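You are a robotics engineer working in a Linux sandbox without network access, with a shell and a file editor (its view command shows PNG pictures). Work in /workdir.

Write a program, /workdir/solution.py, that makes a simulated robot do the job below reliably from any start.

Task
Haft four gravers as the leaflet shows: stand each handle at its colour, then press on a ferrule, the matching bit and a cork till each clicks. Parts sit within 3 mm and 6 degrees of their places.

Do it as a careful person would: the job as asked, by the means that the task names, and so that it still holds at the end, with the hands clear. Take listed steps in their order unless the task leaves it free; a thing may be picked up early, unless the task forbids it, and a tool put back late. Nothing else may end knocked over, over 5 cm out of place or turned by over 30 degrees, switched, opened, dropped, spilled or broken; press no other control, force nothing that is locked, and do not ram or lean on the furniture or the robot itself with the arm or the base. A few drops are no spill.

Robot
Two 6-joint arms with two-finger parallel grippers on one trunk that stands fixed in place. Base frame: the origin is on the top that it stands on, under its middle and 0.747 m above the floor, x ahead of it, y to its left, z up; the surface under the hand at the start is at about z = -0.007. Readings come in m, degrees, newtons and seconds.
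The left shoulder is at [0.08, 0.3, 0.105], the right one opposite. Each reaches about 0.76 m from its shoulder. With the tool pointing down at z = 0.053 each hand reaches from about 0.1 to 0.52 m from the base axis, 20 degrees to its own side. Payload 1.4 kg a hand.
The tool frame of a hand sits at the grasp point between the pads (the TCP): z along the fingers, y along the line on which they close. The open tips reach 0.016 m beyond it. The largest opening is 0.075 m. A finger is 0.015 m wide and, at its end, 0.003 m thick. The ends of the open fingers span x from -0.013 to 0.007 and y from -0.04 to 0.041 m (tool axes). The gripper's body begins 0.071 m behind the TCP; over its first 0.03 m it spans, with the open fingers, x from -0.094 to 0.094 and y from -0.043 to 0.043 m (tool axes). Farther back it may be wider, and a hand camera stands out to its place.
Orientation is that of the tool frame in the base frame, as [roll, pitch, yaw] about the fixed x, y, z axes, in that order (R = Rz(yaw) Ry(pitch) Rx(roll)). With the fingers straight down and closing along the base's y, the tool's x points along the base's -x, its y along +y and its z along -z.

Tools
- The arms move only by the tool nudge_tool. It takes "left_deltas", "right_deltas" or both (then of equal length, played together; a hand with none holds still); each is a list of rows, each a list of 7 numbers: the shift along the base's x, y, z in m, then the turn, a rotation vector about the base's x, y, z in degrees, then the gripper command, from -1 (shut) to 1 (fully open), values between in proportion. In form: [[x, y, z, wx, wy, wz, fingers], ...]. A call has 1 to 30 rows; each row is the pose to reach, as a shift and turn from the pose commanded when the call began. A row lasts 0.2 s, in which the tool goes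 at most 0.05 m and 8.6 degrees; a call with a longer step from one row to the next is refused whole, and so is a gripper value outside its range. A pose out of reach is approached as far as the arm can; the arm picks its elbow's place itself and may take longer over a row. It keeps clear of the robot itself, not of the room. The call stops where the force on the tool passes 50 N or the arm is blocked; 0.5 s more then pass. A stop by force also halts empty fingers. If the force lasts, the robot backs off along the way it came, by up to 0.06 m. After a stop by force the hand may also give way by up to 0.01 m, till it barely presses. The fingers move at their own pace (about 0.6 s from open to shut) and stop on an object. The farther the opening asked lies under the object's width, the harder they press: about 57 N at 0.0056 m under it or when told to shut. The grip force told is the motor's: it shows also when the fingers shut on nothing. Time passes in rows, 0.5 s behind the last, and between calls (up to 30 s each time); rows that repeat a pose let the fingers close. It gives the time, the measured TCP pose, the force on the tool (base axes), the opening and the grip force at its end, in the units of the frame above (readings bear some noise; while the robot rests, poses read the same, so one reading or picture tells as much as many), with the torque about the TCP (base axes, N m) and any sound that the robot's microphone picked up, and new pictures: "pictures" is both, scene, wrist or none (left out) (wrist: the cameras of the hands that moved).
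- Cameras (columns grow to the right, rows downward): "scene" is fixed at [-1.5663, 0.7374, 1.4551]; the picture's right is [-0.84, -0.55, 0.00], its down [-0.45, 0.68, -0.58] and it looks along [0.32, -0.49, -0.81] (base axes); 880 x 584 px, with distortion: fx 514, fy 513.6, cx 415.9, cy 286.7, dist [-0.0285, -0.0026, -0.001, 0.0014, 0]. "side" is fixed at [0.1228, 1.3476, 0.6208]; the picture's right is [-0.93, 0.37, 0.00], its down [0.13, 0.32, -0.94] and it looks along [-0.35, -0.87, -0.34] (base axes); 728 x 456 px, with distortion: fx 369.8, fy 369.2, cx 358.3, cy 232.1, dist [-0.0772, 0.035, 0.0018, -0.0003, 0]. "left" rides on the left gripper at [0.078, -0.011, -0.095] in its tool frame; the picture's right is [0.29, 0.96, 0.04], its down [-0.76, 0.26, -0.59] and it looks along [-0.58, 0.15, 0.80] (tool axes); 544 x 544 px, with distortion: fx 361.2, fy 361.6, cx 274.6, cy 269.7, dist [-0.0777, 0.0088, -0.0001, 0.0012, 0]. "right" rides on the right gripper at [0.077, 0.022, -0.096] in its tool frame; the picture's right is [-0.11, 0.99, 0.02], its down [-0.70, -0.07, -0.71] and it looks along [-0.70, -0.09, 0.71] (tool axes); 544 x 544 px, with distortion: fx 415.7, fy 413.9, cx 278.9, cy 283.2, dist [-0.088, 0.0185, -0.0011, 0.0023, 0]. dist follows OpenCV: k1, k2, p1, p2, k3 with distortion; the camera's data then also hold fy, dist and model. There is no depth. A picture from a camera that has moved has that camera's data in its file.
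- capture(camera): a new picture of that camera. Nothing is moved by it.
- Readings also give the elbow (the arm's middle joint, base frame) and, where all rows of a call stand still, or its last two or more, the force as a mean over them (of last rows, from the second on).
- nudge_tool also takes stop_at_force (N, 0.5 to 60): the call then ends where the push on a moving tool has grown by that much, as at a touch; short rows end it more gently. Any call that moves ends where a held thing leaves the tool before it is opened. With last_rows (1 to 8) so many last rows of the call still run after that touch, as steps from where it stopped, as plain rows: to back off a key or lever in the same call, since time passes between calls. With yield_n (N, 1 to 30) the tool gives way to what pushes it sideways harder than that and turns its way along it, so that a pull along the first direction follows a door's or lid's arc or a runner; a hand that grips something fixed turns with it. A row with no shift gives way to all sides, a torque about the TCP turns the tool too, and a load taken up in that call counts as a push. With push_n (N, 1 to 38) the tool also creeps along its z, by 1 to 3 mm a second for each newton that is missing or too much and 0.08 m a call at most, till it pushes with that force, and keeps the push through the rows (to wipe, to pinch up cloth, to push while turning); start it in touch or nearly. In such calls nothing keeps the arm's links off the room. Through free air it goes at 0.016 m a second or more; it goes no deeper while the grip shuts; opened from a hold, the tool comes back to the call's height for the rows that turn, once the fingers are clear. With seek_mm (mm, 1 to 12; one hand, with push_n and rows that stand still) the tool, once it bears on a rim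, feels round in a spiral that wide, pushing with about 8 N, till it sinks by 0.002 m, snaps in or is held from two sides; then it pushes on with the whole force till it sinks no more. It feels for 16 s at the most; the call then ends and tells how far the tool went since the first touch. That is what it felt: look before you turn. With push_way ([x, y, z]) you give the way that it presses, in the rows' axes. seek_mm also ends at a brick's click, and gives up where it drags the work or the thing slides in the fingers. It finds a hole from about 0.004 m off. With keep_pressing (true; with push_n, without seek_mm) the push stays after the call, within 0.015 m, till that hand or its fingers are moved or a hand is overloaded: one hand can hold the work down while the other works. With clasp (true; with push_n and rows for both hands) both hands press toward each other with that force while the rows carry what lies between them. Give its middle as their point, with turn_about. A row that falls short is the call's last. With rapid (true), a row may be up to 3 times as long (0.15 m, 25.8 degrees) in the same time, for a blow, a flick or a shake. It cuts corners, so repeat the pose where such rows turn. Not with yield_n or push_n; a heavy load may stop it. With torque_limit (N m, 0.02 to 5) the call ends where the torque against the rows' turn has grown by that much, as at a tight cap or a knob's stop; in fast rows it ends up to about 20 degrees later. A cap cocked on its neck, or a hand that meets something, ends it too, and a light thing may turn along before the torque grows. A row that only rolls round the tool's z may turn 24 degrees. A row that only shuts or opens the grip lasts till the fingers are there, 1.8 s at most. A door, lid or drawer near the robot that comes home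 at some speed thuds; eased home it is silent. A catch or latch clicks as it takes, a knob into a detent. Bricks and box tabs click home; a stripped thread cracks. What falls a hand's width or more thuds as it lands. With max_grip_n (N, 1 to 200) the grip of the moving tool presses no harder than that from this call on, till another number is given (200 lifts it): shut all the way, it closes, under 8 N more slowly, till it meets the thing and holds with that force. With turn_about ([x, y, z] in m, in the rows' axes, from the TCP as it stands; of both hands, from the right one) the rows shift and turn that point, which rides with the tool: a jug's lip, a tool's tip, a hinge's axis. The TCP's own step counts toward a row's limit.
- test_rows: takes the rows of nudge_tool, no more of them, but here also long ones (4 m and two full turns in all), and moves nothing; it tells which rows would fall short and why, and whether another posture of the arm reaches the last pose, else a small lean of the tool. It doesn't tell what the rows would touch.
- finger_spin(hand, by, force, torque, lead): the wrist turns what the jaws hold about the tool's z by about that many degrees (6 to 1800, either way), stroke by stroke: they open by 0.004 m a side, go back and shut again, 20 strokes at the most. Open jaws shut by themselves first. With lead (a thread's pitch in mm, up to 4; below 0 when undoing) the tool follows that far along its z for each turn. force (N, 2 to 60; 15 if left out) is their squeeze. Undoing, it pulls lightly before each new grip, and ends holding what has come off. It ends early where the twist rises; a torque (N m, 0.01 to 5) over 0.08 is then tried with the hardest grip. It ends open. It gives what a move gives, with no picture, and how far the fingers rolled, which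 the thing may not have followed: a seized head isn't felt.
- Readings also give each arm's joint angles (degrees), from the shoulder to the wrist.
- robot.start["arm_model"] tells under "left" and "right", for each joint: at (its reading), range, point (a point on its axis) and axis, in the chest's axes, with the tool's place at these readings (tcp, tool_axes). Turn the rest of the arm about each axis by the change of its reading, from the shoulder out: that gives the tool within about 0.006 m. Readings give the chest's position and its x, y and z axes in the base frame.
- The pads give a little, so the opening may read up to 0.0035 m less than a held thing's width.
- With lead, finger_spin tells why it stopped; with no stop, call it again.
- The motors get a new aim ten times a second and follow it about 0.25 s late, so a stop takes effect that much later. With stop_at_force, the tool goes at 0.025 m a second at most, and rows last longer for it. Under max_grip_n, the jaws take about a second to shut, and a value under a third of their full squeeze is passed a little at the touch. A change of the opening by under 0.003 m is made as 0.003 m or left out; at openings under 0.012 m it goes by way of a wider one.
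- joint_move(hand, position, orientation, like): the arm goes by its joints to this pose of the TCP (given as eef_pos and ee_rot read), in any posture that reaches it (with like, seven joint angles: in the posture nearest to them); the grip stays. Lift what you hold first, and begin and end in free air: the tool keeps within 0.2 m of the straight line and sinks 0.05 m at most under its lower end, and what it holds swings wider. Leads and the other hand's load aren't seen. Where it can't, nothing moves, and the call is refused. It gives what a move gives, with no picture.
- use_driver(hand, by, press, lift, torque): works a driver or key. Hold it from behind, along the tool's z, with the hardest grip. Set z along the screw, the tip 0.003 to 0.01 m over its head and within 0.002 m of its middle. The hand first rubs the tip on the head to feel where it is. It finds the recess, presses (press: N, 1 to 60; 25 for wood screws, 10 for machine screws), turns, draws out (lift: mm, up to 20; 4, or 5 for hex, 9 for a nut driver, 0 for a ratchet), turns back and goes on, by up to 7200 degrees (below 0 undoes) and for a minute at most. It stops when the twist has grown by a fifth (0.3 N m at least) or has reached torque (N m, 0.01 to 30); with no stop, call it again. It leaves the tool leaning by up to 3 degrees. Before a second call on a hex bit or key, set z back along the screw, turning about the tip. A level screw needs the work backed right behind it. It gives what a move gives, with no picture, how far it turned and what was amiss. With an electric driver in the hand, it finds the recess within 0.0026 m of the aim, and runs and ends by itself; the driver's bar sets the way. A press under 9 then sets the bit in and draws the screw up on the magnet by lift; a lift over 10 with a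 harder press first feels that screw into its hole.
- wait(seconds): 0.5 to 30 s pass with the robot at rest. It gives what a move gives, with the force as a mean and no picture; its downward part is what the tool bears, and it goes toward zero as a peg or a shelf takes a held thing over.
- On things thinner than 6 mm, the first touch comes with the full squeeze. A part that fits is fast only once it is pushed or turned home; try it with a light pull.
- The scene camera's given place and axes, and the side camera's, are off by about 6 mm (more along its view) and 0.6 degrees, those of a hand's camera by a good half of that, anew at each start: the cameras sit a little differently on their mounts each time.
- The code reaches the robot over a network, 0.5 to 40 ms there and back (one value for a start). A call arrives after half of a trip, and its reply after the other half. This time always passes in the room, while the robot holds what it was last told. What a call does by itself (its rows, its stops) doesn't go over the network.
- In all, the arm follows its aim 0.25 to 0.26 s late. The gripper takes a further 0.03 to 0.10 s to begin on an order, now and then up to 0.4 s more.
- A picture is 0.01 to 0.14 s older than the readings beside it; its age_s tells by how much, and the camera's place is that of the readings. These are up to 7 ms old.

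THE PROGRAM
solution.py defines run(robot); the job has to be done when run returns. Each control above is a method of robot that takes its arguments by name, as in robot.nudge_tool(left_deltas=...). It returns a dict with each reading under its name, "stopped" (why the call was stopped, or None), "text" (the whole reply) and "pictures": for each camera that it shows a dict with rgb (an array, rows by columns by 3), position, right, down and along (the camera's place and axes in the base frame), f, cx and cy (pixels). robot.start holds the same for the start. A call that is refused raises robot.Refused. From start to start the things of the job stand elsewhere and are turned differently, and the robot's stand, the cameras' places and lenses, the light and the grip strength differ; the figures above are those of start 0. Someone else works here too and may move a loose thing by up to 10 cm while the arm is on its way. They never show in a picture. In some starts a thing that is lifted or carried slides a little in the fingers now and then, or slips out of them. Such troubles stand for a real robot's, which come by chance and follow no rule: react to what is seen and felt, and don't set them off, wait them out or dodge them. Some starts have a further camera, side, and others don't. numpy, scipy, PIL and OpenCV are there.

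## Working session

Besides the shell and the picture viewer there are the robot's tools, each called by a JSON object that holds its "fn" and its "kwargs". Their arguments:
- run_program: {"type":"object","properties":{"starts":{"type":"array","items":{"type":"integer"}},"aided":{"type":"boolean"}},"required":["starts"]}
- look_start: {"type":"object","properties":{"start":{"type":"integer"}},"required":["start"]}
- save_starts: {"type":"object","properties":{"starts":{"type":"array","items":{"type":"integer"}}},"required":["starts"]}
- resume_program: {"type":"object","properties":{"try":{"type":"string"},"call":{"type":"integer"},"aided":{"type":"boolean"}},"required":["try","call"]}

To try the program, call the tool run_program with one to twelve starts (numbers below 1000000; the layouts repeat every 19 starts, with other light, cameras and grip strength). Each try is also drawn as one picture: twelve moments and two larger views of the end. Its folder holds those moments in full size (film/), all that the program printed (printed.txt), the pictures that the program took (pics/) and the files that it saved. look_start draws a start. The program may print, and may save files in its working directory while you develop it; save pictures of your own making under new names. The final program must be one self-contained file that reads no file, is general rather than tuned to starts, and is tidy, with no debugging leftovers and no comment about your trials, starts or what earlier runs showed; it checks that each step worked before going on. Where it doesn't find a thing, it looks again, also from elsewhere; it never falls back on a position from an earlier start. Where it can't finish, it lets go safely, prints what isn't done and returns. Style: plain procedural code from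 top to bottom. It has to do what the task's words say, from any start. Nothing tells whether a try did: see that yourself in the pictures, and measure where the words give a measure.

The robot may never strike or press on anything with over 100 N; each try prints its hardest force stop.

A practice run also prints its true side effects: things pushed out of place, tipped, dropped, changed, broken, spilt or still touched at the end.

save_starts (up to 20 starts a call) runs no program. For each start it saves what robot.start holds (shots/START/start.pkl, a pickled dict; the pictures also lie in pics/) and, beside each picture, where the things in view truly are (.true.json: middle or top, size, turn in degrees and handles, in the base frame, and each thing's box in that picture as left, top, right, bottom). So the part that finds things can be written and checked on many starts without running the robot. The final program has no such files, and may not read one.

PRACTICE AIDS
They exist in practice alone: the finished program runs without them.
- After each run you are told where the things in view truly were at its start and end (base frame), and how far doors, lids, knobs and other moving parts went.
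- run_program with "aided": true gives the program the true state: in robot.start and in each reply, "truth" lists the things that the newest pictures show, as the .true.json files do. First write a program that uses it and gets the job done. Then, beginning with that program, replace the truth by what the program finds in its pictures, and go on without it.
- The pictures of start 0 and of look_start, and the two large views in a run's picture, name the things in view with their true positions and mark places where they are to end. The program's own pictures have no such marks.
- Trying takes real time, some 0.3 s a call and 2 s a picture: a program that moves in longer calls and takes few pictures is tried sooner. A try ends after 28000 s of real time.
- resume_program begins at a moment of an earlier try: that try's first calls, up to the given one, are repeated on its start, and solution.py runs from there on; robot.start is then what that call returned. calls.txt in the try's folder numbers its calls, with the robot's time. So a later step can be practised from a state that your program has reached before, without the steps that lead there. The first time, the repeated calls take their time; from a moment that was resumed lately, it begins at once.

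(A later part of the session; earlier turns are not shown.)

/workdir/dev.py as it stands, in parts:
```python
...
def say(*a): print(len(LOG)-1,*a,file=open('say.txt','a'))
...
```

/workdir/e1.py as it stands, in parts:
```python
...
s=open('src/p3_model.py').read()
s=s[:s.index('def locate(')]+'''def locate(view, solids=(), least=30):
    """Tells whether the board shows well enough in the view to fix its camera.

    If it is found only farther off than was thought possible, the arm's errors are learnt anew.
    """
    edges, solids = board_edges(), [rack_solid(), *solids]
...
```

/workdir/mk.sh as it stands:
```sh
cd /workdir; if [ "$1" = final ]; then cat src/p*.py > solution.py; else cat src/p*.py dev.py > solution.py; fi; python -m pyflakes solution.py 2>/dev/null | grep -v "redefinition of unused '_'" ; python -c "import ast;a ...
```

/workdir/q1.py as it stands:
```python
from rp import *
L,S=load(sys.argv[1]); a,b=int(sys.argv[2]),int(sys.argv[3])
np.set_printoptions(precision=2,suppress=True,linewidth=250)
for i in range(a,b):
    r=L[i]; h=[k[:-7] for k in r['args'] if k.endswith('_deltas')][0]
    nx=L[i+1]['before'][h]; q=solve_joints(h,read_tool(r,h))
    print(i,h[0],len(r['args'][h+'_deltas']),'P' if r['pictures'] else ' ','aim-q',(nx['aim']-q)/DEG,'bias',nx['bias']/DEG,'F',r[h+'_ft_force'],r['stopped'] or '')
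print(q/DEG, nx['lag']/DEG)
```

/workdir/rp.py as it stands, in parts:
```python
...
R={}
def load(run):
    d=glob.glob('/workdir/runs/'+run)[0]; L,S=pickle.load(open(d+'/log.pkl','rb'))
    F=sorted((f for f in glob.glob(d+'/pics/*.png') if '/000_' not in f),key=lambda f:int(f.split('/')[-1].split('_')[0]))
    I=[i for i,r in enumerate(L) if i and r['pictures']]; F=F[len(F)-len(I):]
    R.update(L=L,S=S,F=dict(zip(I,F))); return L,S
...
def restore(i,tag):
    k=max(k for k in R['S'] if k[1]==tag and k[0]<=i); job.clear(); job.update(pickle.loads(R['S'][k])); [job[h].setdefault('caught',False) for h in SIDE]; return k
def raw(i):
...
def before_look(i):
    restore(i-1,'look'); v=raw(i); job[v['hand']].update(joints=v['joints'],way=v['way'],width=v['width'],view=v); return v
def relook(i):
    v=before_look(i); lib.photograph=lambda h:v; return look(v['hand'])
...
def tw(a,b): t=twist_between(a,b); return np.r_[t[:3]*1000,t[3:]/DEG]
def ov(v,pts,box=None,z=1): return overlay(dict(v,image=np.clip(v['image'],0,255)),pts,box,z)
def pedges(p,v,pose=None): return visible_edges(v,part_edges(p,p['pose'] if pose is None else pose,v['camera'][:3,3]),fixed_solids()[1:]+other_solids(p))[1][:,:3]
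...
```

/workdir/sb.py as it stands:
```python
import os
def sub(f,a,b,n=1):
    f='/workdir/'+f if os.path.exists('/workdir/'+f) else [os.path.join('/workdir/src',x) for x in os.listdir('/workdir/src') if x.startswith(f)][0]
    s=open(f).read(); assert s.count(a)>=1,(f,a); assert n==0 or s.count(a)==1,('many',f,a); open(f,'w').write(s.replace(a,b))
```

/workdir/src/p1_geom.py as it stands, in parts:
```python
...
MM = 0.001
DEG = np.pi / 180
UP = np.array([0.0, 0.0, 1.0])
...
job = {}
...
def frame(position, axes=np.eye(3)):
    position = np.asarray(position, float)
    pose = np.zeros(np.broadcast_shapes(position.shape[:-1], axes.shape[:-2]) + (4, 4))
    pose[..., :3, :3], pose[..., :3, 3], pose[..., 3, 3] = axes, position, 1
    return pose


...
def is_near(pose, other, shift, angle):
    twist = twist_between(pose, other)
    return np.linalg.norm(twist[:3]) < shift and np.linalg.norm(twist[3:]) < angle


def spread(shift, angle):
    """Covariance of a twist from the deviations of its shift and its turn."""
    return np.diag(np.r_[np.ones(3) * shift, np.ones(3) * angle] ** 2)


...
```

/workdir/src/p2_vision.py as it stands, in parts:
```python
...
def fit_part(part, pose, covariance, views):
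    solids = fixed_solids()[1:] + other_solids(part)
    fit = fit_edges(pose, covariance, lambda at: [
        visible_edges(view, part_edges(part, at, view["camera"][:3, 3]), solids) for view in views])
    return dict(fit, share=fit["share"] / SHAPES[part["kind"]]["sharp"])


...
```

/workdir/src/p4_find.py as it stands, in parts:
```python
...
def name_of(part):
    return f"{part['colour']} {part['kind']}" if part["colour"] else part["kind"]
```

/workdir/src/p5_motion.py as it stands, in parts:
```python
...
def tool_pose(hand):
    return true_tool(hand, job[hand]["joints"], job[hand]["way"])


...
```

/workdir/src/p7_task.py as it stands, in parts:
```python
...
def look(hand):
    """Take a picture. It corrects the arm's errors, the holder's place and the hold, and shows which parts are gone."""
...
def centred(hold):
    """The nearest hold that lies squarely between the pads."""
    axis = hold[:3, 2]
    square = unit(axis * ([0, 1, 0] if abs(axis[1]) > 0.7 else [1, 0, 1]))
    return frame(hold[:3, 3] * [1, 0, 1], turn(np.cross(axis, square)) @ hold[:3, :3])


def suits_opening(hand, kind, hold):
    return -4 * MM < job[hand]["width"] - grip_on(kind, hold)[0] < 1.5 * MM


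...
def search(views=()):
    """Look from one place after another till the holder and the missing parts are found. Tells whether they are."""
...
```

View /workdir/v/m.png

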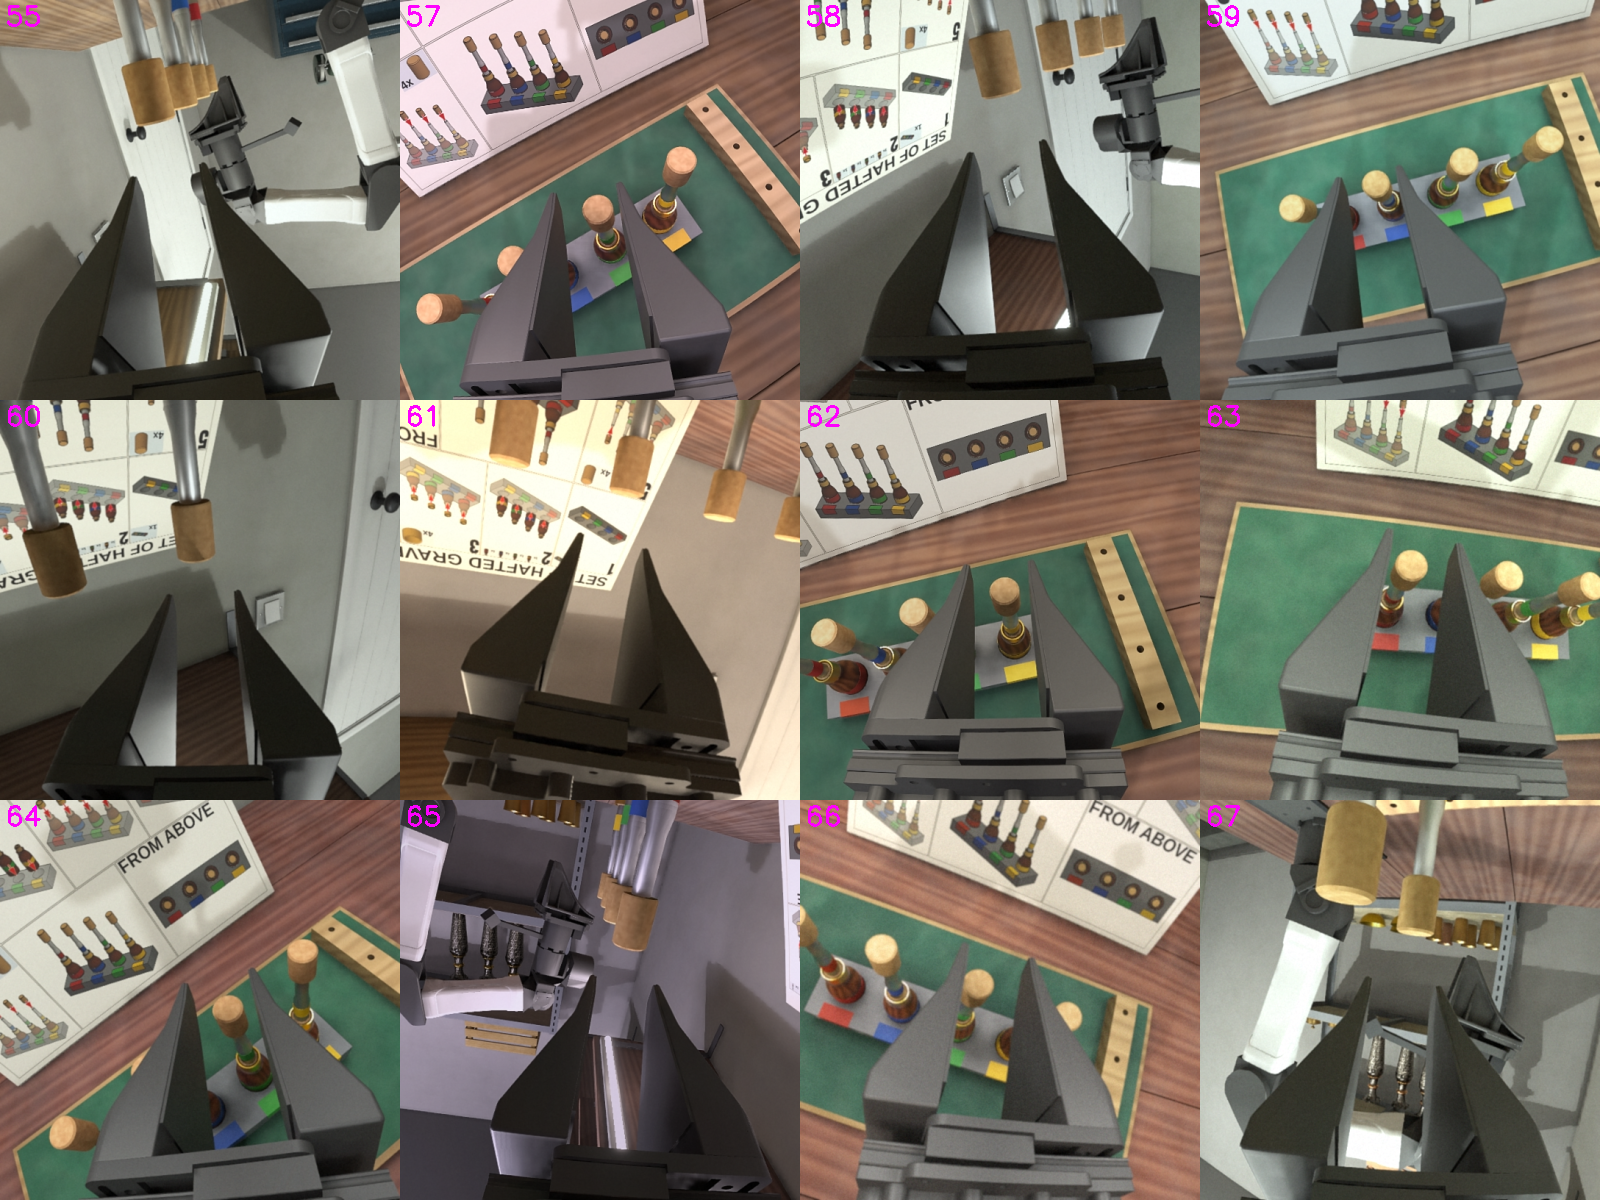

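```bash
cd /workdir && awk '$1>=300 && $1<=344' runs/029_start65/say.txt | cut -c1-200; python q1.py 029_start65 313 337
```

```text
300   look l b 186/196 h 81/81 res [0.  0.  0.1] H [ 0.  -0.1  0. ] 
300 PICK yellow bit [ -26 -186   47] left cost 2.8 phi 36 z(-60,36) y-0.0 [11.1 16.3] t 500.9 plan 2s
302   look l b 107/108 h 0/0 res [-0.2 -0.3  0. ] H [ 0. -0.  0.] 
302    fit measure_loose yellow bit 143 172 [-0.5  0.4  0.   0.1 -0.1 -0. ]
313    hold ['16/85', '20/81', '30/90', '29/111', '24/84', '20/110'] [-0.   0.6 -0.   0.1 -0.  -0. ] 
313   look l b 139/151 h 0/0 res [-0.1 -0.1 -0.3] H [0. 0. 0.] 
313  picked 0.0082 [ 0.  -0.  -1.2  0.  -0.3  0.1]
313  goal 3 cost 2.3 phi 36 z(0,36) y-0.0
315    hold ['17/83', '24/83', '23/97', '29/111', '29/138', '30/184'] [-0.   0.  -0.   0.  -0.1 -0. ] 
315    weak ferrule [  5 -77  67] 32 87
315   look l b 114/115 h 55/55 res [-0.1 -0.3 -0. ] H [0.2 0.4 0.1] 
315    fit top_of yellow handle 58 183 [-0.5  0.7 -0.   0.  -0.   0. ]
319    hold ['17/83', '23/82', '29/89', '26/109', '24/116', '23/181'] [-0.   0.  -0.   0.  -0.1 -0. ] 
319    weak ferrule [  5 -76  67] 30 85
319   look l b 114/118 h 57/58 res [-0.2 -0.6  0. ] H [-0.   0.2 -0. ] 
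319    fit top_of yellow handle 53 183 [-0.3  0.9 -0.  -0.1  0.1  0. ]
323    hold ['14/84', '20/81', '25/82', '19/104', '24/116', '38/211'] [-0.  -0.  -0.  -0.1 -0.1  0.1] 
323    weak ferrule [  5 -76  67] 27 86
323   look l b 113/116 h 57/58 res [-0.3 -0.6 -0.1] H [ 0.1  0.  -0. ] 
323    fit top_of yellow handle 59 181 [-0.4  1.1 -0.  -0.2  0.  -0. ]
327    hold ['15/81', '20/82', '26/84', '29/109', '20/116', '23/165'] [-0.1  0.  -0.1  0.  -0.2 -0. ] 
327   look l b 114/117 h 56/57 res [-0.3 -0.5 -0.1] H [-0.1  0.1 -0. ] 
327    fit top_of yellow handle 58 181 [-0.3  1.2 -0.  -0.1  0.   0. ]
331    hold ['19/84', '22/80', '24/96', '26/110', '19/115', '30/188'] [-0.1 -0.  -0.1 -0.1 -0.2  0.1] 
331   look l b 114/117 h 57/58 res [-0.3 -0.4 -0.4] H [ 0.   0.1 -0. ] 
331    fit top_of yellow handle 49 180 [-0.3  1.3  0.  -0.2  0.1 -0. ]
335    hold ['22/81', '20/82', '16/89', '29/110', '24/84', '14/112'] [-0.2  0.  -0.1  0.  -0.4 -0. ] 
335    weak ferrule [  5 -76  67] 26 86
335   look l b 114/118 h 57/58 res [-0.2 -0.5 -0.1] H [-0.1 -0.   0. ] 
335    fit top_of yellow handle 45 181 [-0.2  1.   0.  -0.   0.1 -0. ]
336 SEARCH [] False
338    hold ['21/82', '22/81', '33/90', '21/124', '32/83'] [-8.3 -0.   5.4  0.  35.  -0.1] 
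338   look l b 242/245 res [-0.2  0.4 -0.2] H [-0. -0.  0.] HOLDER LOST
340    !! ['heard: thud', 'stopped in row 21 (left hand): the held thing left the tool; the commanded pose is now the measured one']
340 LOSE yellow bit [-21 191 143]
343   look l b 271/271 res [-0.3  0.2 -0. ] H [-0.  0. -0.] HOLDER LOST
343   found yellow bit [-11 173   5] [323. 156.  15.] [-0.1  1.   0. ] 
343  find 2 views 6s missing []
343 PICK green bit [  26 -186   47] right cost 1.1 phi 24 z(15,24) y-0.0 [ 8.9 20.2] t 585.0 plan 2s
313 l 1 P aim-q [-0.14 -1.04 -1.57  1.07 -0.38  0.14] bias [ 0.04 -0.15 -0.05  0.1  -0.02  0.03] F [-0.2, 0.1, -0.9] 
314 l 17   aim-q [-0.34 -0.72 -0.12  0.7   1.32  0.42] bias [ 0.03 -0.13 -0.08  0.13  0.01  0.03] F [0.0, 0.8, -0.2] 
315 l 1 P aim-q [-0.34 -0.72 -0.12  0.7   1.32  0.42] bias [ 0.03 -0.13 -0.08  0.13  0.01  0.03] F [0.2, 0.1, -0.9] 
316 l 5   aim-q [-0.42 -0.89  0.49  0.56  1.17 -0.1 ] bias [ 0.01 -0.12 -0.06  0.17  0.04  0.03] F [0.6, -2.3, 0.5] 
317 l 4   aim-q [-0.58  0.8   0.45  1.51  1.25 -0.54] bias [ 0.01 -0.12 -0.04  0.22  0.08  0.03] F [-0.2, -0.1, -0.5] 
318 l 4   aim-q [-0.56 -0.13  0.08  1.54  1.38 -0.8 ] bias [ 0.01 -0.12 -0.04  0.22  0.08  0.03] F [-0.5, -0.8, 0.5] 
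319 l 1 P aim-q [-0.56 -0.13  0.12  1.52  1.38 -0.8 ] bias [ 0.01 -0.12 -0.04  0.22  0.08  0.03] F [0.1, -1.4, 0.7] 
320 l 4   aim-q [-0.61 -0.13  0.57  1.57  1.27 -0.76] bias [ 0.01 -0.12 -0.04  0.22  0.08  0.03] F [-0.2, -0.3, -1.4] 
321 l 4   aim-q [-0.59 -0.02  0.27  2.05  1.24 -0.67] bias [ 0.01 -0.12 -0.04  0.26  0.08  0.03] F [-0.9, 0.0, -0.3] 
322 l 4   aim-q [-0.55 -0.2  -0.24  1.77  1.15 -0.39] bias [ 0.01 -0.12 -0.03  0.3   0.08  0.01] F [-0.3, -0.4, -1.6] 
323 l 1 P aim-q [-0.52 -0.26 -0.12  1.66  1.24 -0.39] bias [ 0.01 -0.12 -0.03  0.3   0.08  0.01] F [-1.1, -0.8, 0.0] 
324 l 4   aim-q [-0.59 -0.95  0.48  1.95  1.12 -0.78] bias [ 0.01 -0.12 -0.03  0.3   0.08 -0.01] F [1.1, -2.0, 0.1] 
325 l 4   aim-q [-0.58 -0.11  0.16  2.46  1.18 -0.63] bias [ 0.01 -0.12 -0.04  0.35  0.08 -0.03] F [0.7, -3.5, 2.0] 
326 l 4   aim-q [-0.45 -0.07 -0.55  2.28  0.89 -0.08] bias [ 0.01 -0.12 -0.04  0.35  0.08 -0.03] F [0.6, -2.7, 0.7] 
327 l 1 P aim-q [-0.45 -0.07 -0.55  2.28  0.89 -0.08] bias [ 0.01 -0.12 -0.04  0.35  0.08 -0.03] F [0.2, -1.2, -0.6] 
328 l 4   aim-q [-0.46  0.53 -0.05  1.73 -0.3  -0.1 ] bias [ 0.01 -0.14 -0.02  0.39  0.1  -0.03] F [-0.1, 0.4, -0.8] 
329 l 3   aim-q [-0.54 -1.18  0.63  2.13  0.96 -0.68] bias [ 0.01 -0.14 -0.02  0.39  0.1  -0.03] F [0.4, -1.1, 0.6] 
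330 l 3   aim-q [-0.51 -1.34  0.79  2.15  1.31 -0.6 ] bias [ 0.01 -0.14 -0.02  0.39  0.1  -0.05] F [2.1, -5.0, 1.0] 
331 l 1 P aim-q [-0.51 -1.32  0.69  2.23  1.31 -0.6 ] bias [ 0.01 -0.14 -0.02  0.39  0.1  -0.05] F [0.7, -3.5, 1.1] 
332 l 3   aim-q [-0.6  -1.49  0.67  2.16  0.14 -0.32] bias [ 0.01 -0.14 -0.02  0.39  0.1  -0.07] F [0.4, -2.3, -0.5] 
333 l 3   aim-q [-0.61 -1.4   0.45  2.35  0.71 -0.64] bias [ 0.01 -0.14 -0.01  0.39  0.1  -0.07] F [0.8, -3.5, 0.8] 
334 l 3   aim-q [-0.6  -0.33  0.22  2.08  0.12 -0.29] bias [ 0.01 -0.14  0.03  0.43  0.1  -0.09] F [0.6, -2.0, 0.7] 
335 l 1 P aim-q [-0.6  -0.33  0.22  2.08  0.12 -0.29] bias [ 0.01 -0.14  0.03  0.43  0.1  -0.09] F [0.1, -1.6, -0.5] 
336 l 5   aim-q [-0.26  0.88 -1.25  0.62  0.19  0.13] bias [ 0.01 -0.12 -0.01  0.4   0.1  -0.07] F [-1.2, 1.4, -1.2] 
[ 60.48  37.65  49.94  75.02 119.21  58.06] [0.21 0.84 0.29 0.61 0.59 0.3 ]
```

```bash
cd /workdir && python - <<'E'
from rp import *
L,S=load('029_start65'); ims=[]
for i in (302,313,315,338):
    v=relook(i); h=v['hand']; p=job[h]['held'] or [p for p in job['parts'] if name_of(p)=='yellow bit'][0]
    im=dict(v,image=255*(np.clip(v['image'],0,255)/255)**.7)
    ims.append(ov(im,pedges(p,v),(110,100,340),2))
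cv2.imwrite('v/m.png',np.vstack([np.hstack(ims[:2]),np.hstack(ims[2:])])[:,:,::-1])
E
python q1.py 029_start65 302 315; python - <<'E'
import pickle
L,S=pickle.load(open('/workdir/runs/029_start65/log.pkl','rb'))
print([(i,L[i]['left_width']) for i in range(308,341)])
E
```

```text
302 l 1 P aim-q [ 0.16  0.82 -0.04  0.24  0.37 -0.32] bias [ 0.03 -0.17 -0.01  0.02 -0.04  0.03] F [-0.1, 0.6, -0.3] 
303 l 10   aim-q [ 0.27  0.89 -0.2   0.31  0.56 -0.02] bias [ 0.04 -0.15 -0.05  0.06 -0.03  0.03] F [-0.7, 0.9, 0.7] 
304 l 2   aim-q [ 0.08 -0.18  0.11 -0.48 -0.06 -0.02] bias [ 0.04 -0.15 -0.05  0.06 -0.03  0.03] F [0.3, 0.3, -0.8] 
305 l 2   aim-q [ 0.06 -0.1   0.2  -0.26 -0.03 -0.  ] bias [ 0.04 -0.15 -0.01  0.06 -0.03  0.03] F [0.6, -0.7, -0.4] 
306 l 2   aim-q [ 0.05 -0.23  0.14  0.28 -0.02  0.03] bias [ 0.04 -0.15 -0.01  0.06 -0.03  0.03] F [1.2, -0.5, -0.2] 
307 l 2   aim-q [ 0.04 -0.15 -0.01  0.49 -0.03  0.03] bias [ 0.04 -0.15 -0.01  0.06 -0.03  0.03] F [0.4, -1.5, 0.8] 
308 l 2   aim-q [ 0.04 -0.15 -0.01  0.55 -0.03  0.03] bias [ 0.04 -0.15 -0.01  0.06 -0.03  0.03] F [0.2, -1.2, 0.4] 
309 l 7   aim-q [ 0.01  0.86 -0.02  0.2  -0.03  0.04] bias [ 0.04 -0.15 -0.01  0.06 -0.03  0.03] F [-0.2, 0.8, -0.5] 
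310 l 7   aim-q [ 0.07  1.05 -0.47  0.42 -0.    0.05] bias [ 0.04 -0.15 -0.01  0.06 -0.03  0.03] F [0.2, 1.1, 0.0] 
311 l 4   aim-q [ 0.04  0.92 -0.32  0.19 -0.1   0.01] bias [ 0.04 -0.15 -0.01  0.06 -0.03  0.03] F [0.0, 1.3, -0.1] 
312 l 6   aim-q [-0.14 -1.03 -1.6   1.1  -0.38  0.14] bias [ 0.04 -0.15 -0.05  0.1  -0.02  0.03] F [0.6, 0.7, -0.9] 
313 l 1 P aim-q [-0.14 -1.04 -1.57  1.07 -0.38  0.14] bias [ 0.04 -0.15 -0.05  0.1  -0.02  0.03] F [-0.2, 0.1, -0.9] 
314 l 17   aim-q [-0.34 -0.72 -0.12  0.7   1.32  0.42] bias [ 0.03 -0.13 -0.08  0.13  0.01  0.03] F [0.0, 0.8, -0.2] 
[ 61.02  36.55  53.63  71.56 119.11  58.09] [0.19 0.85 0.26 0.3  0.51 0.35]
[(308, 0.0235), (309, 0.0235), (310, 0.0235), (311, 0.0099), (312, 0.0082), (313, 0.0082), (314, 0.0082), (315, 0.0082), (316, 0.0082), (317, 0.0082), (318, 0.0082), (319, 0.0082), (320, 0.0082), (321, 0.0082), (322, 0.0082), (323, 0.0082), (324, 0.0082), (325, 0.0082), (326, 0.0082), (327, 0.0082), (328, 0.0082), (329, 0.0082), (330, 0.0082), (331, 0.0082), (332, 0.0082), (333, 0.0082), (334, 0.0082), (335, 0.0082), (336, 0.0082), (337, 0.0082), (338, 0.0082), (339, 0.0082), (340, 0.0)]
```

View /workdir/v/m.png

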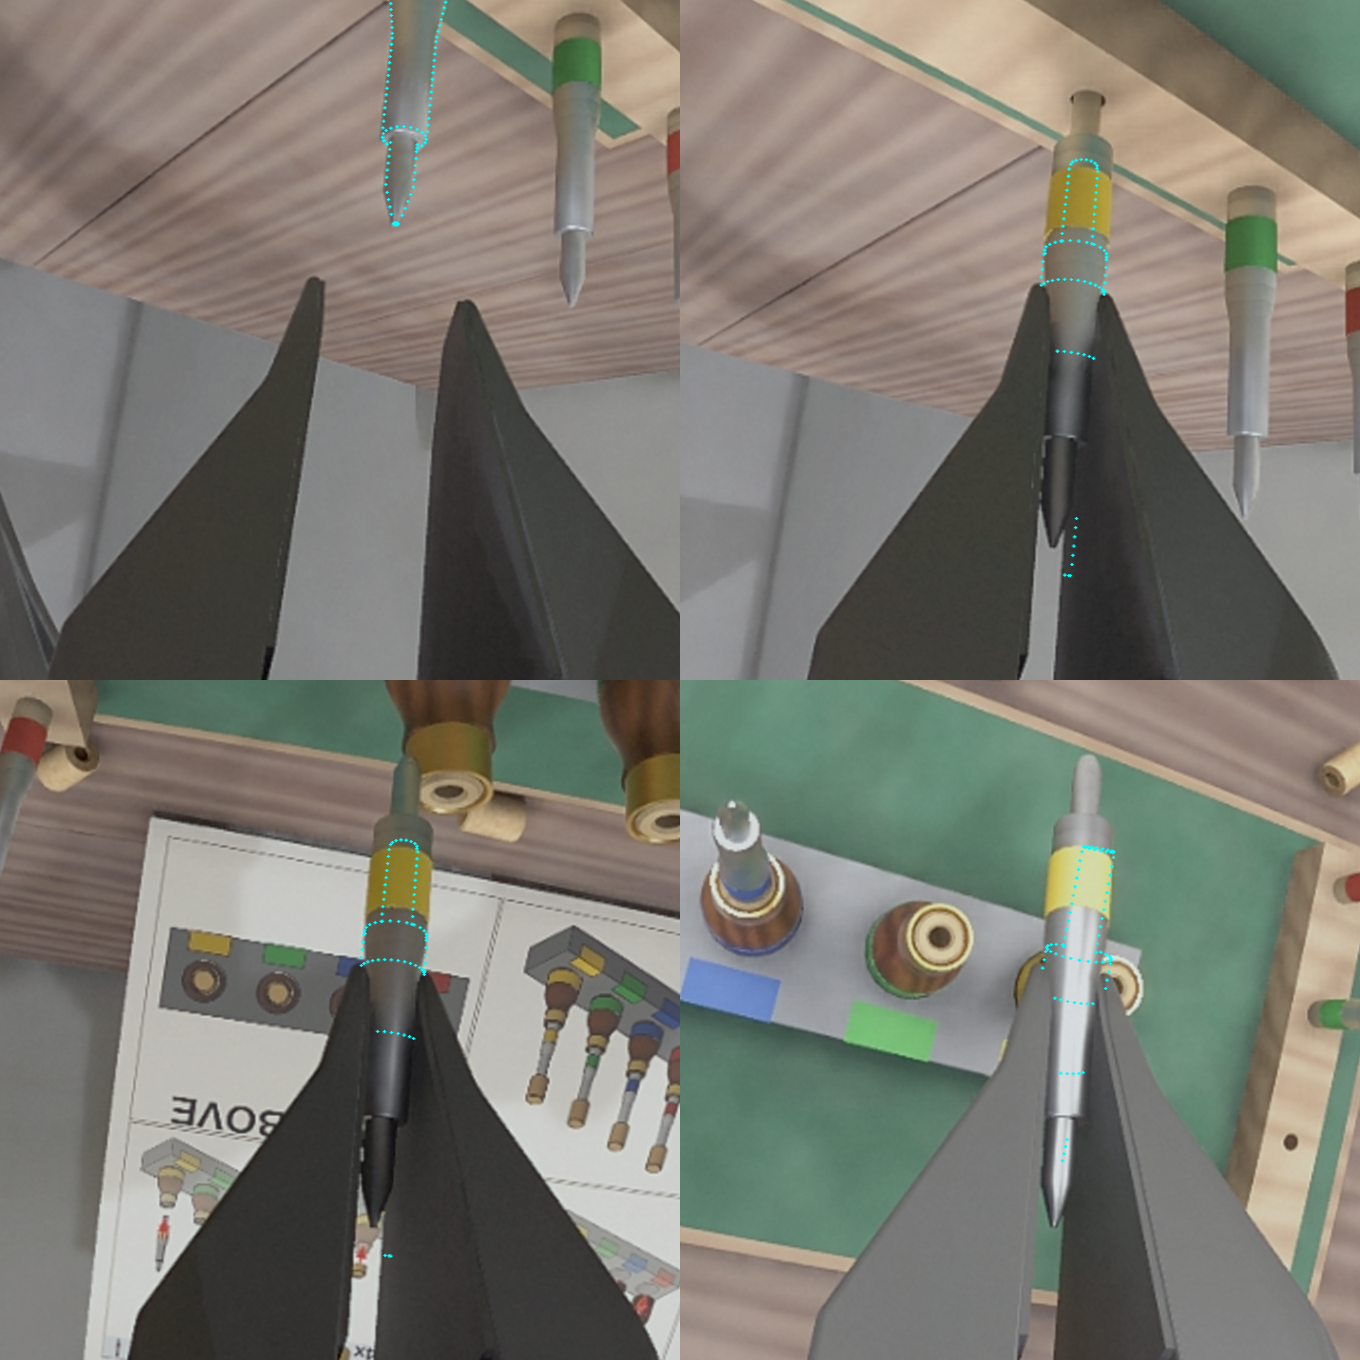

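```bash
cd /workdir && cat > q5.py <<'E'
import re,glob,sys,pickle,numpy as np
n=0
for d in sorted(sum([glob.glob('runs/%s_*'%a) for a in sys.argv[1:]],[])):
    kind='cork'; L,S=pickle.load(open(d+'/log.pkl','rb')); out=[]
    for l in open(d+'/say.txt'):
        m=re.search(r' PICK (?:\w+ )?(handle|ferrule|bit|cork)',l)
        if m: kind=m[1]
        if '   hold [' in l:
            n+=1; s=[int(a)/max(int(b),1) for a,b in re.findall(r"'(\d+)/(\d+)'",l)]
            if max(s[:2])<.45: out.append('%s%s:%.2f/%.2f'%(kind[0],l.split()[0],s[0],max(s)))
    W=[]
    for h in('left','right'):
        shut=[h+'_deltas' in r.get('args',{}) and r['args'][h+'_deltas'][0][6]==-1 for r in L]
        W+=['W%d:%.1f>%.1f%s'%(i,L[i-1][h+'_width']*1e3,L[i][h+'_width']*1e3,'!' if L[i]['stopped'] else '') for i in range(2,len(L)) if shut[i] and shut[i-1] and abs(L[i][h+'_width']-L[i-1][h+'_width'])>.0005]
    if out or W: print(d[5:],*out,*W)
print(n)
E
python q5.py 012 015 016 022 029
```

```text
012_start16 W541:14.8>0.0!
012_start29 h47:0.08/0.25 h49:0.07/0.22 h52:0.06/0.23 h55:0.09/0.18 h57:0.08/0.27 h60:0.09/0.26 h63:0.07/0.26 h65:0.07/0.23 h69:0.07/0.24 h73:0.07/0.25 h77:0.09/0.23 h81:0.08/0.25 h85:0.09/0.27 h89:0.09/0.22 W46:27.4>12.2
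012_start32 W1172:14.4>0.0! W600:7.0>0.0! W615:7.4>0.0!
015_start23 W201:16.6>0.0! W521:9.6>0.0! W720:14.4>13.7
015_start26 W113:27.5>11.9!
015_start35 W523:15.4>0.0!
015_start49 W101:28.5>27.8
016_start26 W405:7.8>0.0!
016_start28 W509:15.6>0.0!
016_start31 W93:27.5>0.0!
016_start41 b472:0.26/0.44 c784:0.14/0.59 W371:7.2>0.0! W601:14.8>0.0!
016_start43 W447:14.6>0.0!
022_start36 W525:14.7>0.0!
022_start47 W184:18.1>0.0! W581:15.4>0.0!
022_start50 c592:0.00/0.46 c596:0.19/0.81
022_start53 W52:27.4>28.1
029_start63 h89:0.27/0.31 h91:0.10/0.29 h95:0.19/0.40 h99:0.16/0.31 h103:0.13/0.36 h107:0.18/0.40 h111:0.12/0.36 h115:0.20/0.32 h118:0.10/0.22 h122:0.11/0.29 h140:0.13/0.28 h144:0.11/0.27 W88:28.1>17.5
029_start65 b313:0.19/0.33 b315:0.20/0.29 b319:0.20/0.33 b323:0.17/0.30 b327:0.19/0.31 b331:0.23/0.28 b335:0.27/0.29 b338:0.26/0.39 b457:0.33/0.54 W237:16.6>17.3 W238:17.3>16.6 W312:9.9>8.2 W340:8.2>0.0! W394:7.8>0.0!
3368
```

```bash
cd /workdir && cat src/p2_vision.py
```

```text
# ---------------------------------------------------------------- pictures

def read_tool(reply, hand):
    return frame(reply[hand + "_eef_pos"], Rotation.from_euler("xyz", reply[hand + "_ee_rot"], degrees=True).as_matrix())


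def make_view(reply, hand):
    picture = reply["pictures"][hand]
    return dict(hand=hand, image=np.asarray(picture["rgb"], np.float32), width=reply[hand + "_width"],
                focal=np.array([picture["f"], picture.get("fy", picture["f"])]),
                centre=np.array([picture["cx"], picture["cy"]]), dist=np.array(picture.get("dist", np.zeros(5))))


def project(view, points):
    local = (points - view["camera"][:3, 3]) @ view["camera"][:3, :3]
    depth = np.maximum(local[..., 2], 1e-4)
    x, y = np.clip(local[..., 0] / depth, -1.3, 1.3), np.clip(local[..., 1] / depth, -1.3, 1.3)
    r2 = x * x + y * y
    k1, k2, p1, p2 = view["dist"][:4]
    radial = 1 + k1 * np.minimum(r2, 1.6) + k2 * np.minimum(r2, 1.6) ** 2
    bent = np.stack([x * radial + 2 * p1 * x * y + p2 * (r2 + 2 * x * x),
                     y * radial + p1 * (r2 + 2 * y * y) + 2 * p2 * x * y], -1)
    return bent * view["focal"] + view["centre"]


def sample(image, pixels):
    flat = np.asarray(pixels, np.float32).reshape(-1, 2)
    padded = np.zeros((len(flat) // 512 + 1, 512, 2), np.float32)
    padded.reshape(-1, 2)[:len(flat)] = flat
    values = cv2.remap(image, padded, None, cv2.INTER_LINEAR, borderMode=cv2.BORDER_REPLICATE)
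    return values.reshape((-1,) + image.shape[2:])[:len(flat)].reshape(pixels.shape[:-1] + image.shape[2:])


def in_picture(view, pixels, border=3):
    return ((pixels > border) & (pixels < np.array(view["image"].shape[1::-1]) - 1 - border)).all(-1)


def behind_fingers(view, points, margin=0.7 * MM):
    """Which points the gripper hides from its own camera."""
    mount = job[view["hand"]]["mount"]
    eye = mount[:3, 3]
    ray = (points - view["camera"][:3, 3]) @ view["camera"][:3, :3] @ mount[:3, :3].T + 1e-9
    half = view["width"] / 2
    hidden = np.zeros(points.shape[:-1], bool)
    for axis, plane in ((0, FINGER_FRONT), (1, half), (1, -half)):
        share = (plane - eye[axis]) / ray[..., axis]
        x, y, z = np.moveaxis(eye + share[..., None] * ray, -1, 0)
        outward = np.abs(y) - half
        blade = ((z < FINGER_Z[-1] + margin) & (x < FINGER_FRONT + margin)
                 & (x > np.interp(z, FINGER_Z, FINGER_BACK) - margin)
                 & (outward > -margin) & (outward < np.interp(z, FINGER_Z, FINGER_THICK) + margin))
        hidden |= (share > 0) & (share < 1) & (blade | ((z < FINGER_Z[0]) & (x < FINGER_FRONT + margin)))
    return hidden


def in_sight(view, points):
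    return in_picture(view, project(view, points)) & ~behind_fingers(view, points)


# ---------------------------------------------------------------- edge models
# An edge model has a row for each point: place, direction along the edge, direction across it,
# and the weights of the colour step across it (all zero for a step of any kind).

def edge_rows(place, along, across, step=(0, 0, 0)):
    return np.hstack(np.broadcast_arrays(place, along, across, step)).astype(float)


def carry_edges(pose, edges):
    axes = pose[:3, :3].T
    return np.c_[carry(pose, edges[:, :3]), edges[:, 3:6] @ axes, edges[:, 6:9] @ axes, edges[:, 9:]]


def line_edges(start, end, across, step, spacing):
    start, end = np.array(start, float), np.array(end, float)
    count = max(1, round(np.linalg.norm(end - start) / spacing))
    return edge_rows(start + (np.arange(count)[:, None] + 0.5) / count * (end - start), unit(end - start), across, step)


def rectangle_edges(xs, ys, z, step, spacing):
    corners = np.array([(xs[0], ys[0], z), (xs[1], ys[0], z), (xs[1], ys[1], z), (xs[0], ys[1], z)])
    return [line_edges(a, b, unit(np.cross(b - a, UP)), step, spacing)
            for a, b in zip(corners, np.roll(corners, -1, 0))]


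def circle_edges(centre, radius, count, step=(0, 0, 0), across=None):
    angle = (np.arange(count) + 0.4) * 2 * np.pi / count
    radial = np.c_[np.cos(angle), np.sin(angle), 0 * angle]
    return edge_rows(centre + radius * radial, np.cross(UP, radial), radial if across is None else across, step)


def scaled_edges(pose, rows):
    edges = np.vstack(rows)
    edges[:, :3] *= job["mm"]
    return carry_edges(pose, edges)


def board_edges():
    both = np.array([-1, 1])
    rows = rectangle_edges(both * FELT_HALF[0], both * FELT_HALF[1], 0, (3, -3, 0), 5)
    rows += rectangle_edges(both * BOARD_HALF[0], both * BOARD_HALF[1], -RIM_DROP, (-2, -2, -1), 11)
    rows += rectangle_edges(both * RACK_HALF_X, RACK_Y, RACK_TOP, (-2, 0, 0), 8)
    rows += rectangle_edges(both * RACK_HALF_X, RACK_Y, 0, (-3, 3, 0), 8)
    return scaled_edges(job["board"], rows)


def holder_edges(pose):
    both = np.array([-1, 1])
    rows = rectangle_edges(HOLDER_X, both * HOLDER_HALF_Y, HOLDER_TOP, (-2, 0, -1), 5)
    for index, colour in enumerate(job["sockets"]):
        y = socket_y(index)
        rows += rectangle_edges((HOLDER_X[0], TAB_X), y + both * TAB_HALF_Y, HOLDER_TOP, LEAVING[colour], 4.5)[:3]
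        if not job["stacks"][index]:
            rows.append(circle_edges([SOCKET_X, y, HOLDER_TOP], SOCKET_RADIUS, 24, (1.2, 1.2, 1.2)))
    return scaled_edges(pose, rows)


def leaflet_edges(pose):
    return carry_edges(pose, np.vstack(rectangle_edges((0, LEAFLET_LENGTH), (-LEAFLET_HALF, LEAFLET_HALF), 0, (0, -1, -2), 8 * MM)))


def finger_edges(width):
    rows = []
    for side in (1, -1):
        outline = (FINGER_OUTLINE * MM + [0, width / 2, 0]) * [1, side, 1]
        acrosses = [(0, side, 0), (0, side, 0), (0, 0, 1), (0, -side, 0), (0, -side, 0)]
        for start, end, across in zip(outline, outline[1:], acrosses):
            spacing = min(1.5 * MM, np.linalg.norm(end - start) / 6)
            rows.append(line_edges(start, end, across, (1.5, 1, 0.3), spacing))
    return np.vstack(rows)


def part_edges(part, pose, eye):
    """The outline and the circles of a turned part that can be seen from `eye`."""
    shape = SHAPES[part["kind"]]
    heights, radii = np.array(shape["wall"], float).T
    foot = frame(point_on(part["kind"], pose, 0), pose[:3, :3])
    eye = carry(np.linalg.inv(foot), eye) / job["mm"]
    rows = [circle_edges(z * UP, r, int(10 + 2.6 * r)) for z, r in shape["rims"]]
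    if shape["bore"]:
        rows.append(circle_edges(shape["bore"][0] * UP, shape["bore"][1], 20, (1, 1, 1)))
    for z, way in zip(shape["band"] or (), (-UP, UP)):
        r = np.interp(z, heights, radii)
        rows.append(circle_edges(z * UP, r, int(16 + 2.6 * r), LEAVING[part["colour"]], way))
    # The shine on a lying bit makes false edges, so the outline of its band counts more.
    low, high = shape["band"] if part["kind"] == "bit" and pose[2, 2] < 0.9 else (0, 0)
    z = np.r_[np.arange(0.9, heights[-1] - 0.5, 1.5), np.arange(low + 0.3, high, 0.5)]
    r = np.interp(z, heights, radii)
    slope = (np.interp(z + 0.4, heights, radii) - np.interp(z - 0.4, heights, radii)) / 0.8
    cosine = (r + slope * (eye[2] - z)) / (np.hypot(eye[0], eye[1]) + 1e-9)
    z, r, slope, cosine = (a[(np.abs(cosine) < 1) & (np.abs(slope) < 1), None] for a in (z, r, slope, cosine))
    for side in (1, -1):
        angle = np.arctan2(eye[1], eye[0]) + side * np.arccos(cosine)
        radial = np.c_[np.cos(angle), np.sin(angle), 0 * angle]
        steps = ((low < z) & (z < high)) * LEAVING[part["colour"]]
        rows.append(edge_rows(r * radial + z * UP, unit(slope * radial + UP), radial, steps))
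    edges = np.vstack(rows)
    way = edges[:, None, :3] + unit(eye - edges[:, None, :3]) * np.geomspace(0.6, 80, 22)[:, None]
    off_axis = np.hypot(way[..., 0], way[..., 1])
    solid = (way[..., 2] > 0.1) & (way[..., 2] < heights[-1] - 0.5) & (off_axis < np.interp(way[..., 2], heights, radii) - 0.2)
    if part["kind"] == "handle":
        solid &= way[..., 2] < shape["bore"][0] - 0.1
    return scaled_edges(foot, [edges[~solid.any(1)]])


# ---------------------------------------------------------------- fitting edge models to pictures

def edge_pixels(view, edges):
    """Where the edge points lie in the picture, and the unit normals across them."""
    pixels = project(view, edges[:, :3])
    along = unit(project(view, edges[:, :3] + 1e-4 * edges[:, 3:6]) - pixels)
    normals = along[:, ::-1] * [-1, 1]
    across = project(view, edges[:, :3] + 1e-4 * edges[:, 6:9]) - pixels
    return pixels, normals * np.where((normals * across).sum(1) < 0, -1, 1)[:, None]


def edge_hits(view, pixels, normals, steps, reach):
    """Offsets and strengths of the best colour steps found along each normal."""
    offsets = np.arange(-reach - 3, reach + 4)
    line = pixels[:, None] + offsets[:, None] * normals[:, None]
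    sideways = normals[:, None, ::-1] * [-1, 1]
    profile = np.mean([sample(view["image"], line + k * sideways) for k in (-1.2, 0, 1.2)], 0)
    slope = np.linalg.norm(profile[:, 3:-1] - profile[:, 1:-3], axis=2)
    change = np.log(profile[:, 5:-1] + 12) - np.log(profile[:, 1:-5] + 12)
    strength = np.where(steps.any(1)[:, None], (change * steps[:, None]).sum(2), 2.2 * np.linalg.norm(change, axis=2))
    before, here, after = slope[:, :-2], slope[:, 1:-1], slope[:, 2:]
    strength *= (here >= before) & (here > after) & (here > 5) & (strength > 0.3) & in_picture(view, line[:, 3:-3], 2)
    offsets = offsets[3:-3] + 0.5 * (before - after) / np.minimum(before - 2 * here + after, -1e-6)
    best = np.argsort(-strength, axis=1)[:, :2 + min(4, reach // 4)]
    strength, offsets = np.take_along_axis(strength, best, 1), np.take_along_axis(offsets, best, 1)
    return np.where(strength > 0, offsets, 999), np.minimum(strength, 1)


def settle_twists(twists, slopes, offsets, strength, prior, so_far, sigmas):
    """Robust least squares from several first guesses; gives the best twist, its information and misfits."""
    for sigma in sigmas:
        weight = strength / (1 + ((offsets - (twists @ slopes.T)[..., None]) / sigma) ** 2) ** 2
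        chosen = offsets[np.arange(len(offsets)), weight.argmax(2)]
        weighted = slopes.T * weight.max(2)[:, None] / (2 * sigma) ** 2
        information = weighted @ slopes + prior
        twists = np.linalg.solve(information, weighted @ chosen[..., None] - (prior @ so_far)[:, None])[..., 0]
    misfit = chosen - twists @ slopes.T
    total = twists + so_far
    best = np.argmax((weight.max(2) / (1 + (misfit / (2 * sigma)) ** 2)).sum(1) - 0.3 * (total @ prior * total).sum(1))
    return twists[best], information[best], misfit[best]


def fit_edges(pose, covariance, sightings, sign=1):
    """Refine `pose` so that the (view, edge model) pairs of sightings(pose) lie on edges of the pictures.

    With sign -1 the pose is that of the camera. Gives the pose, its covariance, and how many
    edge points were found and how many were looked for.
    """
    prior = np.zeros((7, 7))
    prior[:6, :6], prior[6, 6] = np.linalg.inv(covariance), 0.25 ** -2
    total, fitted = np.zeros(7), pose
    for reach, sigmas in ((None, None), (6, (2.5, 1.8, 1.2, 0.8)), (3, (0.8, 0.6, 0.5))):
        looks = []
        for view, edges in sightings(fitted):
            edges = edges[in_picture(view, project(view, edges[:, :3]))]
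            pixels, normals = edge_pixels(view, edges)
            shift = np.stack([((project(view, edges[:, :3] + 1e-5 * way) - pixels) * normals).sum(1) / 1e-5
                              for way in np.eye(3)], 1) * sign
            slopes = np.c_[shift, np.cross(edges[:, :3] - fitted[:3, 3], shift), np.ones(len(edges))]
            looks.append((view, pixels + total[6] * normals, normals, edges[:, 9:], slopes))
        slopes = np.vstack([look[4] for look in looks] + [np.zeros((0, 7))])
        if len(slopes) < 12:
            return dict(pose=pose, covariance=covariance, found=0, sought=len(slopes), share=0.0)
        twists = np.zeros((1, 7))
        first = reach is None
        if first:
            twists = np.random.default_rng(0).normal(size=(1500, 7)) @ np.linalg.cholesky(np.linalg.inv(prior)).T
            twists[0] = 0
            reach = int(np.clip(2.5 * np.percentile((twists[:200] @ slopes.T).std(0), 85) + 2, 4, 60))
            sigmas = np.geomspace(max(1.2, reach / 7), max(0.8, reach / 30), 7)
        offsets, strength = map(np.vstack, zip(*(edge_hits(*look[:4], reach) for look in looks)))
        if first:
            grid = np.arange(-reach, reach + 1)
            table = (strength[..., None] / (1 + ((offsets[..., None] - grid) / sigmas[0]) ** 2)).max(1)
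            cells = np.clip(np.rint(twists @ slopes.T).astype(int) + reach, 0, 2 * reach)
            votes = table[np.arange(len(table)), cells].sum(1)
            twists = twists[np.r_[0, np.argsort(-votes)[:14]]]
        twist, information, misfit = settle_twists(twists, slopes, offsets, strength, prior, total, sigmas)
        total += twist
        fitted = nudged(pose, total[:6])
    found = int((np.abs(misfit) < 1).sum())
    return dict(pose=fitted, covariance=np.linalg.inv(information)[:6, :6], found=found, sought=len(misfit),
                share=found / len(misfit))


def visible_edges(view, edges, solids):
    edges = edges[in_sight(view, edges[:, :3])]
    return view, edges[~hidden_by(solids, view["camera"][:3, 3], edges[:, :3])]


def fit_part(part, pose, covariance, views):
    solids = fixed_solids()[1:] + other_solids(part)
    fit = fit_edges(pose, covariance, lambda at: [
        visible_edges(view, part_edges(part, at, view["camera"][:3, 3]), solids) for view in views])
    return dict(fit, share=fit["share"] / SHAPES[part["kind"]]["sharp"])


def fit_mount(mount, views):
    """Where the camera truly sits in the tool frame, from the fingers' outline."""
    covariance = turned_spread(spread([4 * MM, 4 * MM, 8 * MM], 0.4 * DEG), mount[:3, :3])
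    return fit_edges(mount, covariance,
                     lambda at: [(dict(view, camera=at), finger_edges(view["width"])) for view in views], -1)
```

```bash
cd /workdir && cat > e9.py <<'E'
from sb import sub
sub('p5','''        arm.update(joints=joints, aim=steps[first - 1 + played], width=reply[hand + "_width"],
                   way=np.clip(arm["way"] + (joints - arm["joints"]) / (0.15 * DEG), -1, 1))
        job["clicks"] += "snap" in str(reply.get("heard"))
        arm["caught"] |= "left the tool" in str(reply["stopped"])
''','''        arm["slid"] |= "left the tool" in str(reply["stopped"]) or abs(reply[hand + "_width"] - arm["width"]) > MM
        arm.update(joints=joints, aim=steps[first - 1 + played], width=reply[hand + "_width"],
                   way=np.clip(arm["way"] + (joints - arm["joints"]) / (0.15 * DEG), -1, 1))
        job["clicks"] += "snap" in str(reply.get("heard"))
''')
sub('p5','held=None, caught=False','held=None, slid=False')
sub('p7','''    """The hold as it was or, if the fingers lost the part and caught it again, as it may be now."""
    arm, hold = job[hand], centred(job[hand]["hold"])
    down = -np.sign((tool_pose(hand) @ hold)[2, 2]) * UP
    slid = [hold @ frame(way * slide * down) for way in (1, -1) for slide in np.arange(3, 80, 6) * MM]
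    return [other for other in slid if arm["caught"] and suits_opening(hand, arm["held"]["kind"], other)] or [hold]
''','''    """The hold as it was or, if there are signs that the part slid far between the pads, as it may be now."""
    arm, hold = job[hand], centred(job[hand]["hold"])
    down = -np.sign((tool_pose(hand) @ hold)[2, 2]) * UP
    others = [hold @ frame(slide * MM * down) for slide in (*range(0, 80, 6), *range(-6, -80, -6))]
    return [other for other in others if arm["slid"] and suits_opening(hand, arm["held"]["kind"], other)] or [hold]
''')
sub('p7','''@ part["pose"], caught=False)''','''@ part["pose"], slid=best["sought"] > 25 and best["share"] < 0.35)''')
sub('p7','''arm.update(held=part, caught=False)''','''arm.update(held=part, slid=False)''')
sub('p7','''        if arm["held"] and arm["caught"]:''','''        if arm["held"] and arm["slid"]:''')
sub('p7','''            and is_near(arm["hold"], hold, 3 * MM, 8 * DEG)):''','''            and not arm["slid"] and is_near(arm["hold"], hold, 3 * MM, 8 * DEG)):''')
E
python e9.py; grep -n caught src/*; sh mk.sh; sed -i "s/setdefault('caught',False)/setdefault('slid',job[h].get('caught',False))/" rp.py; cat lib.py | head -12; cat > q6.py <<'E'
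from rp import *
import time
ims=[]
for run,i in [('012_start29',47),('029_start63',89),('029_start65',313),('015_start26',0),('016_start41',472),('022_start50',592),('029_start65',457),('029_start65',315)]:
    L,S=load(run)
    if not i: i=min(k for k in R['F'] if k>113)
    v=before_look(i); h=v['hand']; job[h]['slid']=True; b=job[h]['hold']; lib.photograph=lambda h:v; t=time.time(); v=look(h); p=job[h]['held']
    f=fit_part(p,p['pose'],spread(.0003,.005),[v]); print(run,i,job[h]['slid'],f['found'],f['sought'],tw(b,job[h]['hold']).round(1),'%.1fs'%(time.time()-t))
    ims.append(ov(dict(v,image=255*(np.clip(v['image'],0,255)/255)**.7),pedges(p,v),(80,60,400),1))
cv2.imwrite('v/m.png',np.vstack([np.hstack(ims[:4]),np.hstack(ims[4:])])[:,:,::-1])
E
python q6.py
```

```text
2058 solution.py
import glob,pickle,sys,time
for _f in sorted(glob.glob('/workdir/src/p*.py')): exec(compile(open(_f).read(),_f,'exec'))
from mont import montage
np.set_printoptions(precision=2,suppress=True,linewidth=200)
def given_cam(r,h):
    p=r['pictures'][h]; return frame(p['position'],Rotation.from_matrix(np.c_[p['right'],p['down'],p['along']]).as_matrix())
def overlay(view,pts,box=None,z=1,col=(0,255,255),im=None):
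    u=project(view,pts)
    if box is None: x0=y0=0; w=view['image'].shape[0]
    elif box=='auto':
        lo,hi=np.clip(u.min(0),0,543),np.clip(u.max(0),0,543); w=int(max(hi-lo)*1.3+10); x0,y0=((lo+hi)/2-w/2).astype(int); z=400/w
    else: x0,y0,w=box
012_start29 47 False 174 214 [ 7.5 -0.4 35.6 -0.2 -0.5  0. ] 0.2s
029_start63 89 False 170 217 [ 6.2  0.5 29.4  0.1  0.6 -0. ] 0.2s
029_start65 313 False 101 124 [13.3  0.5 16.6  0.3 -5.1 -0.2] 0.5sTraceback (most recent call last):
  File "/workdir/q6.py", line 8, in <module>
    f=fit_part(p,p['pose'],spread(.0003,.005),[v]); print(run,i,job[h]['slid'],f['found'],f['sought'],tw(b,job[h]['hold']).round(1),'%.1fs'%(time.time()-t))
                 ~^^^^^^^^
TypeError: 'NoneType' object is not subscriptable
```

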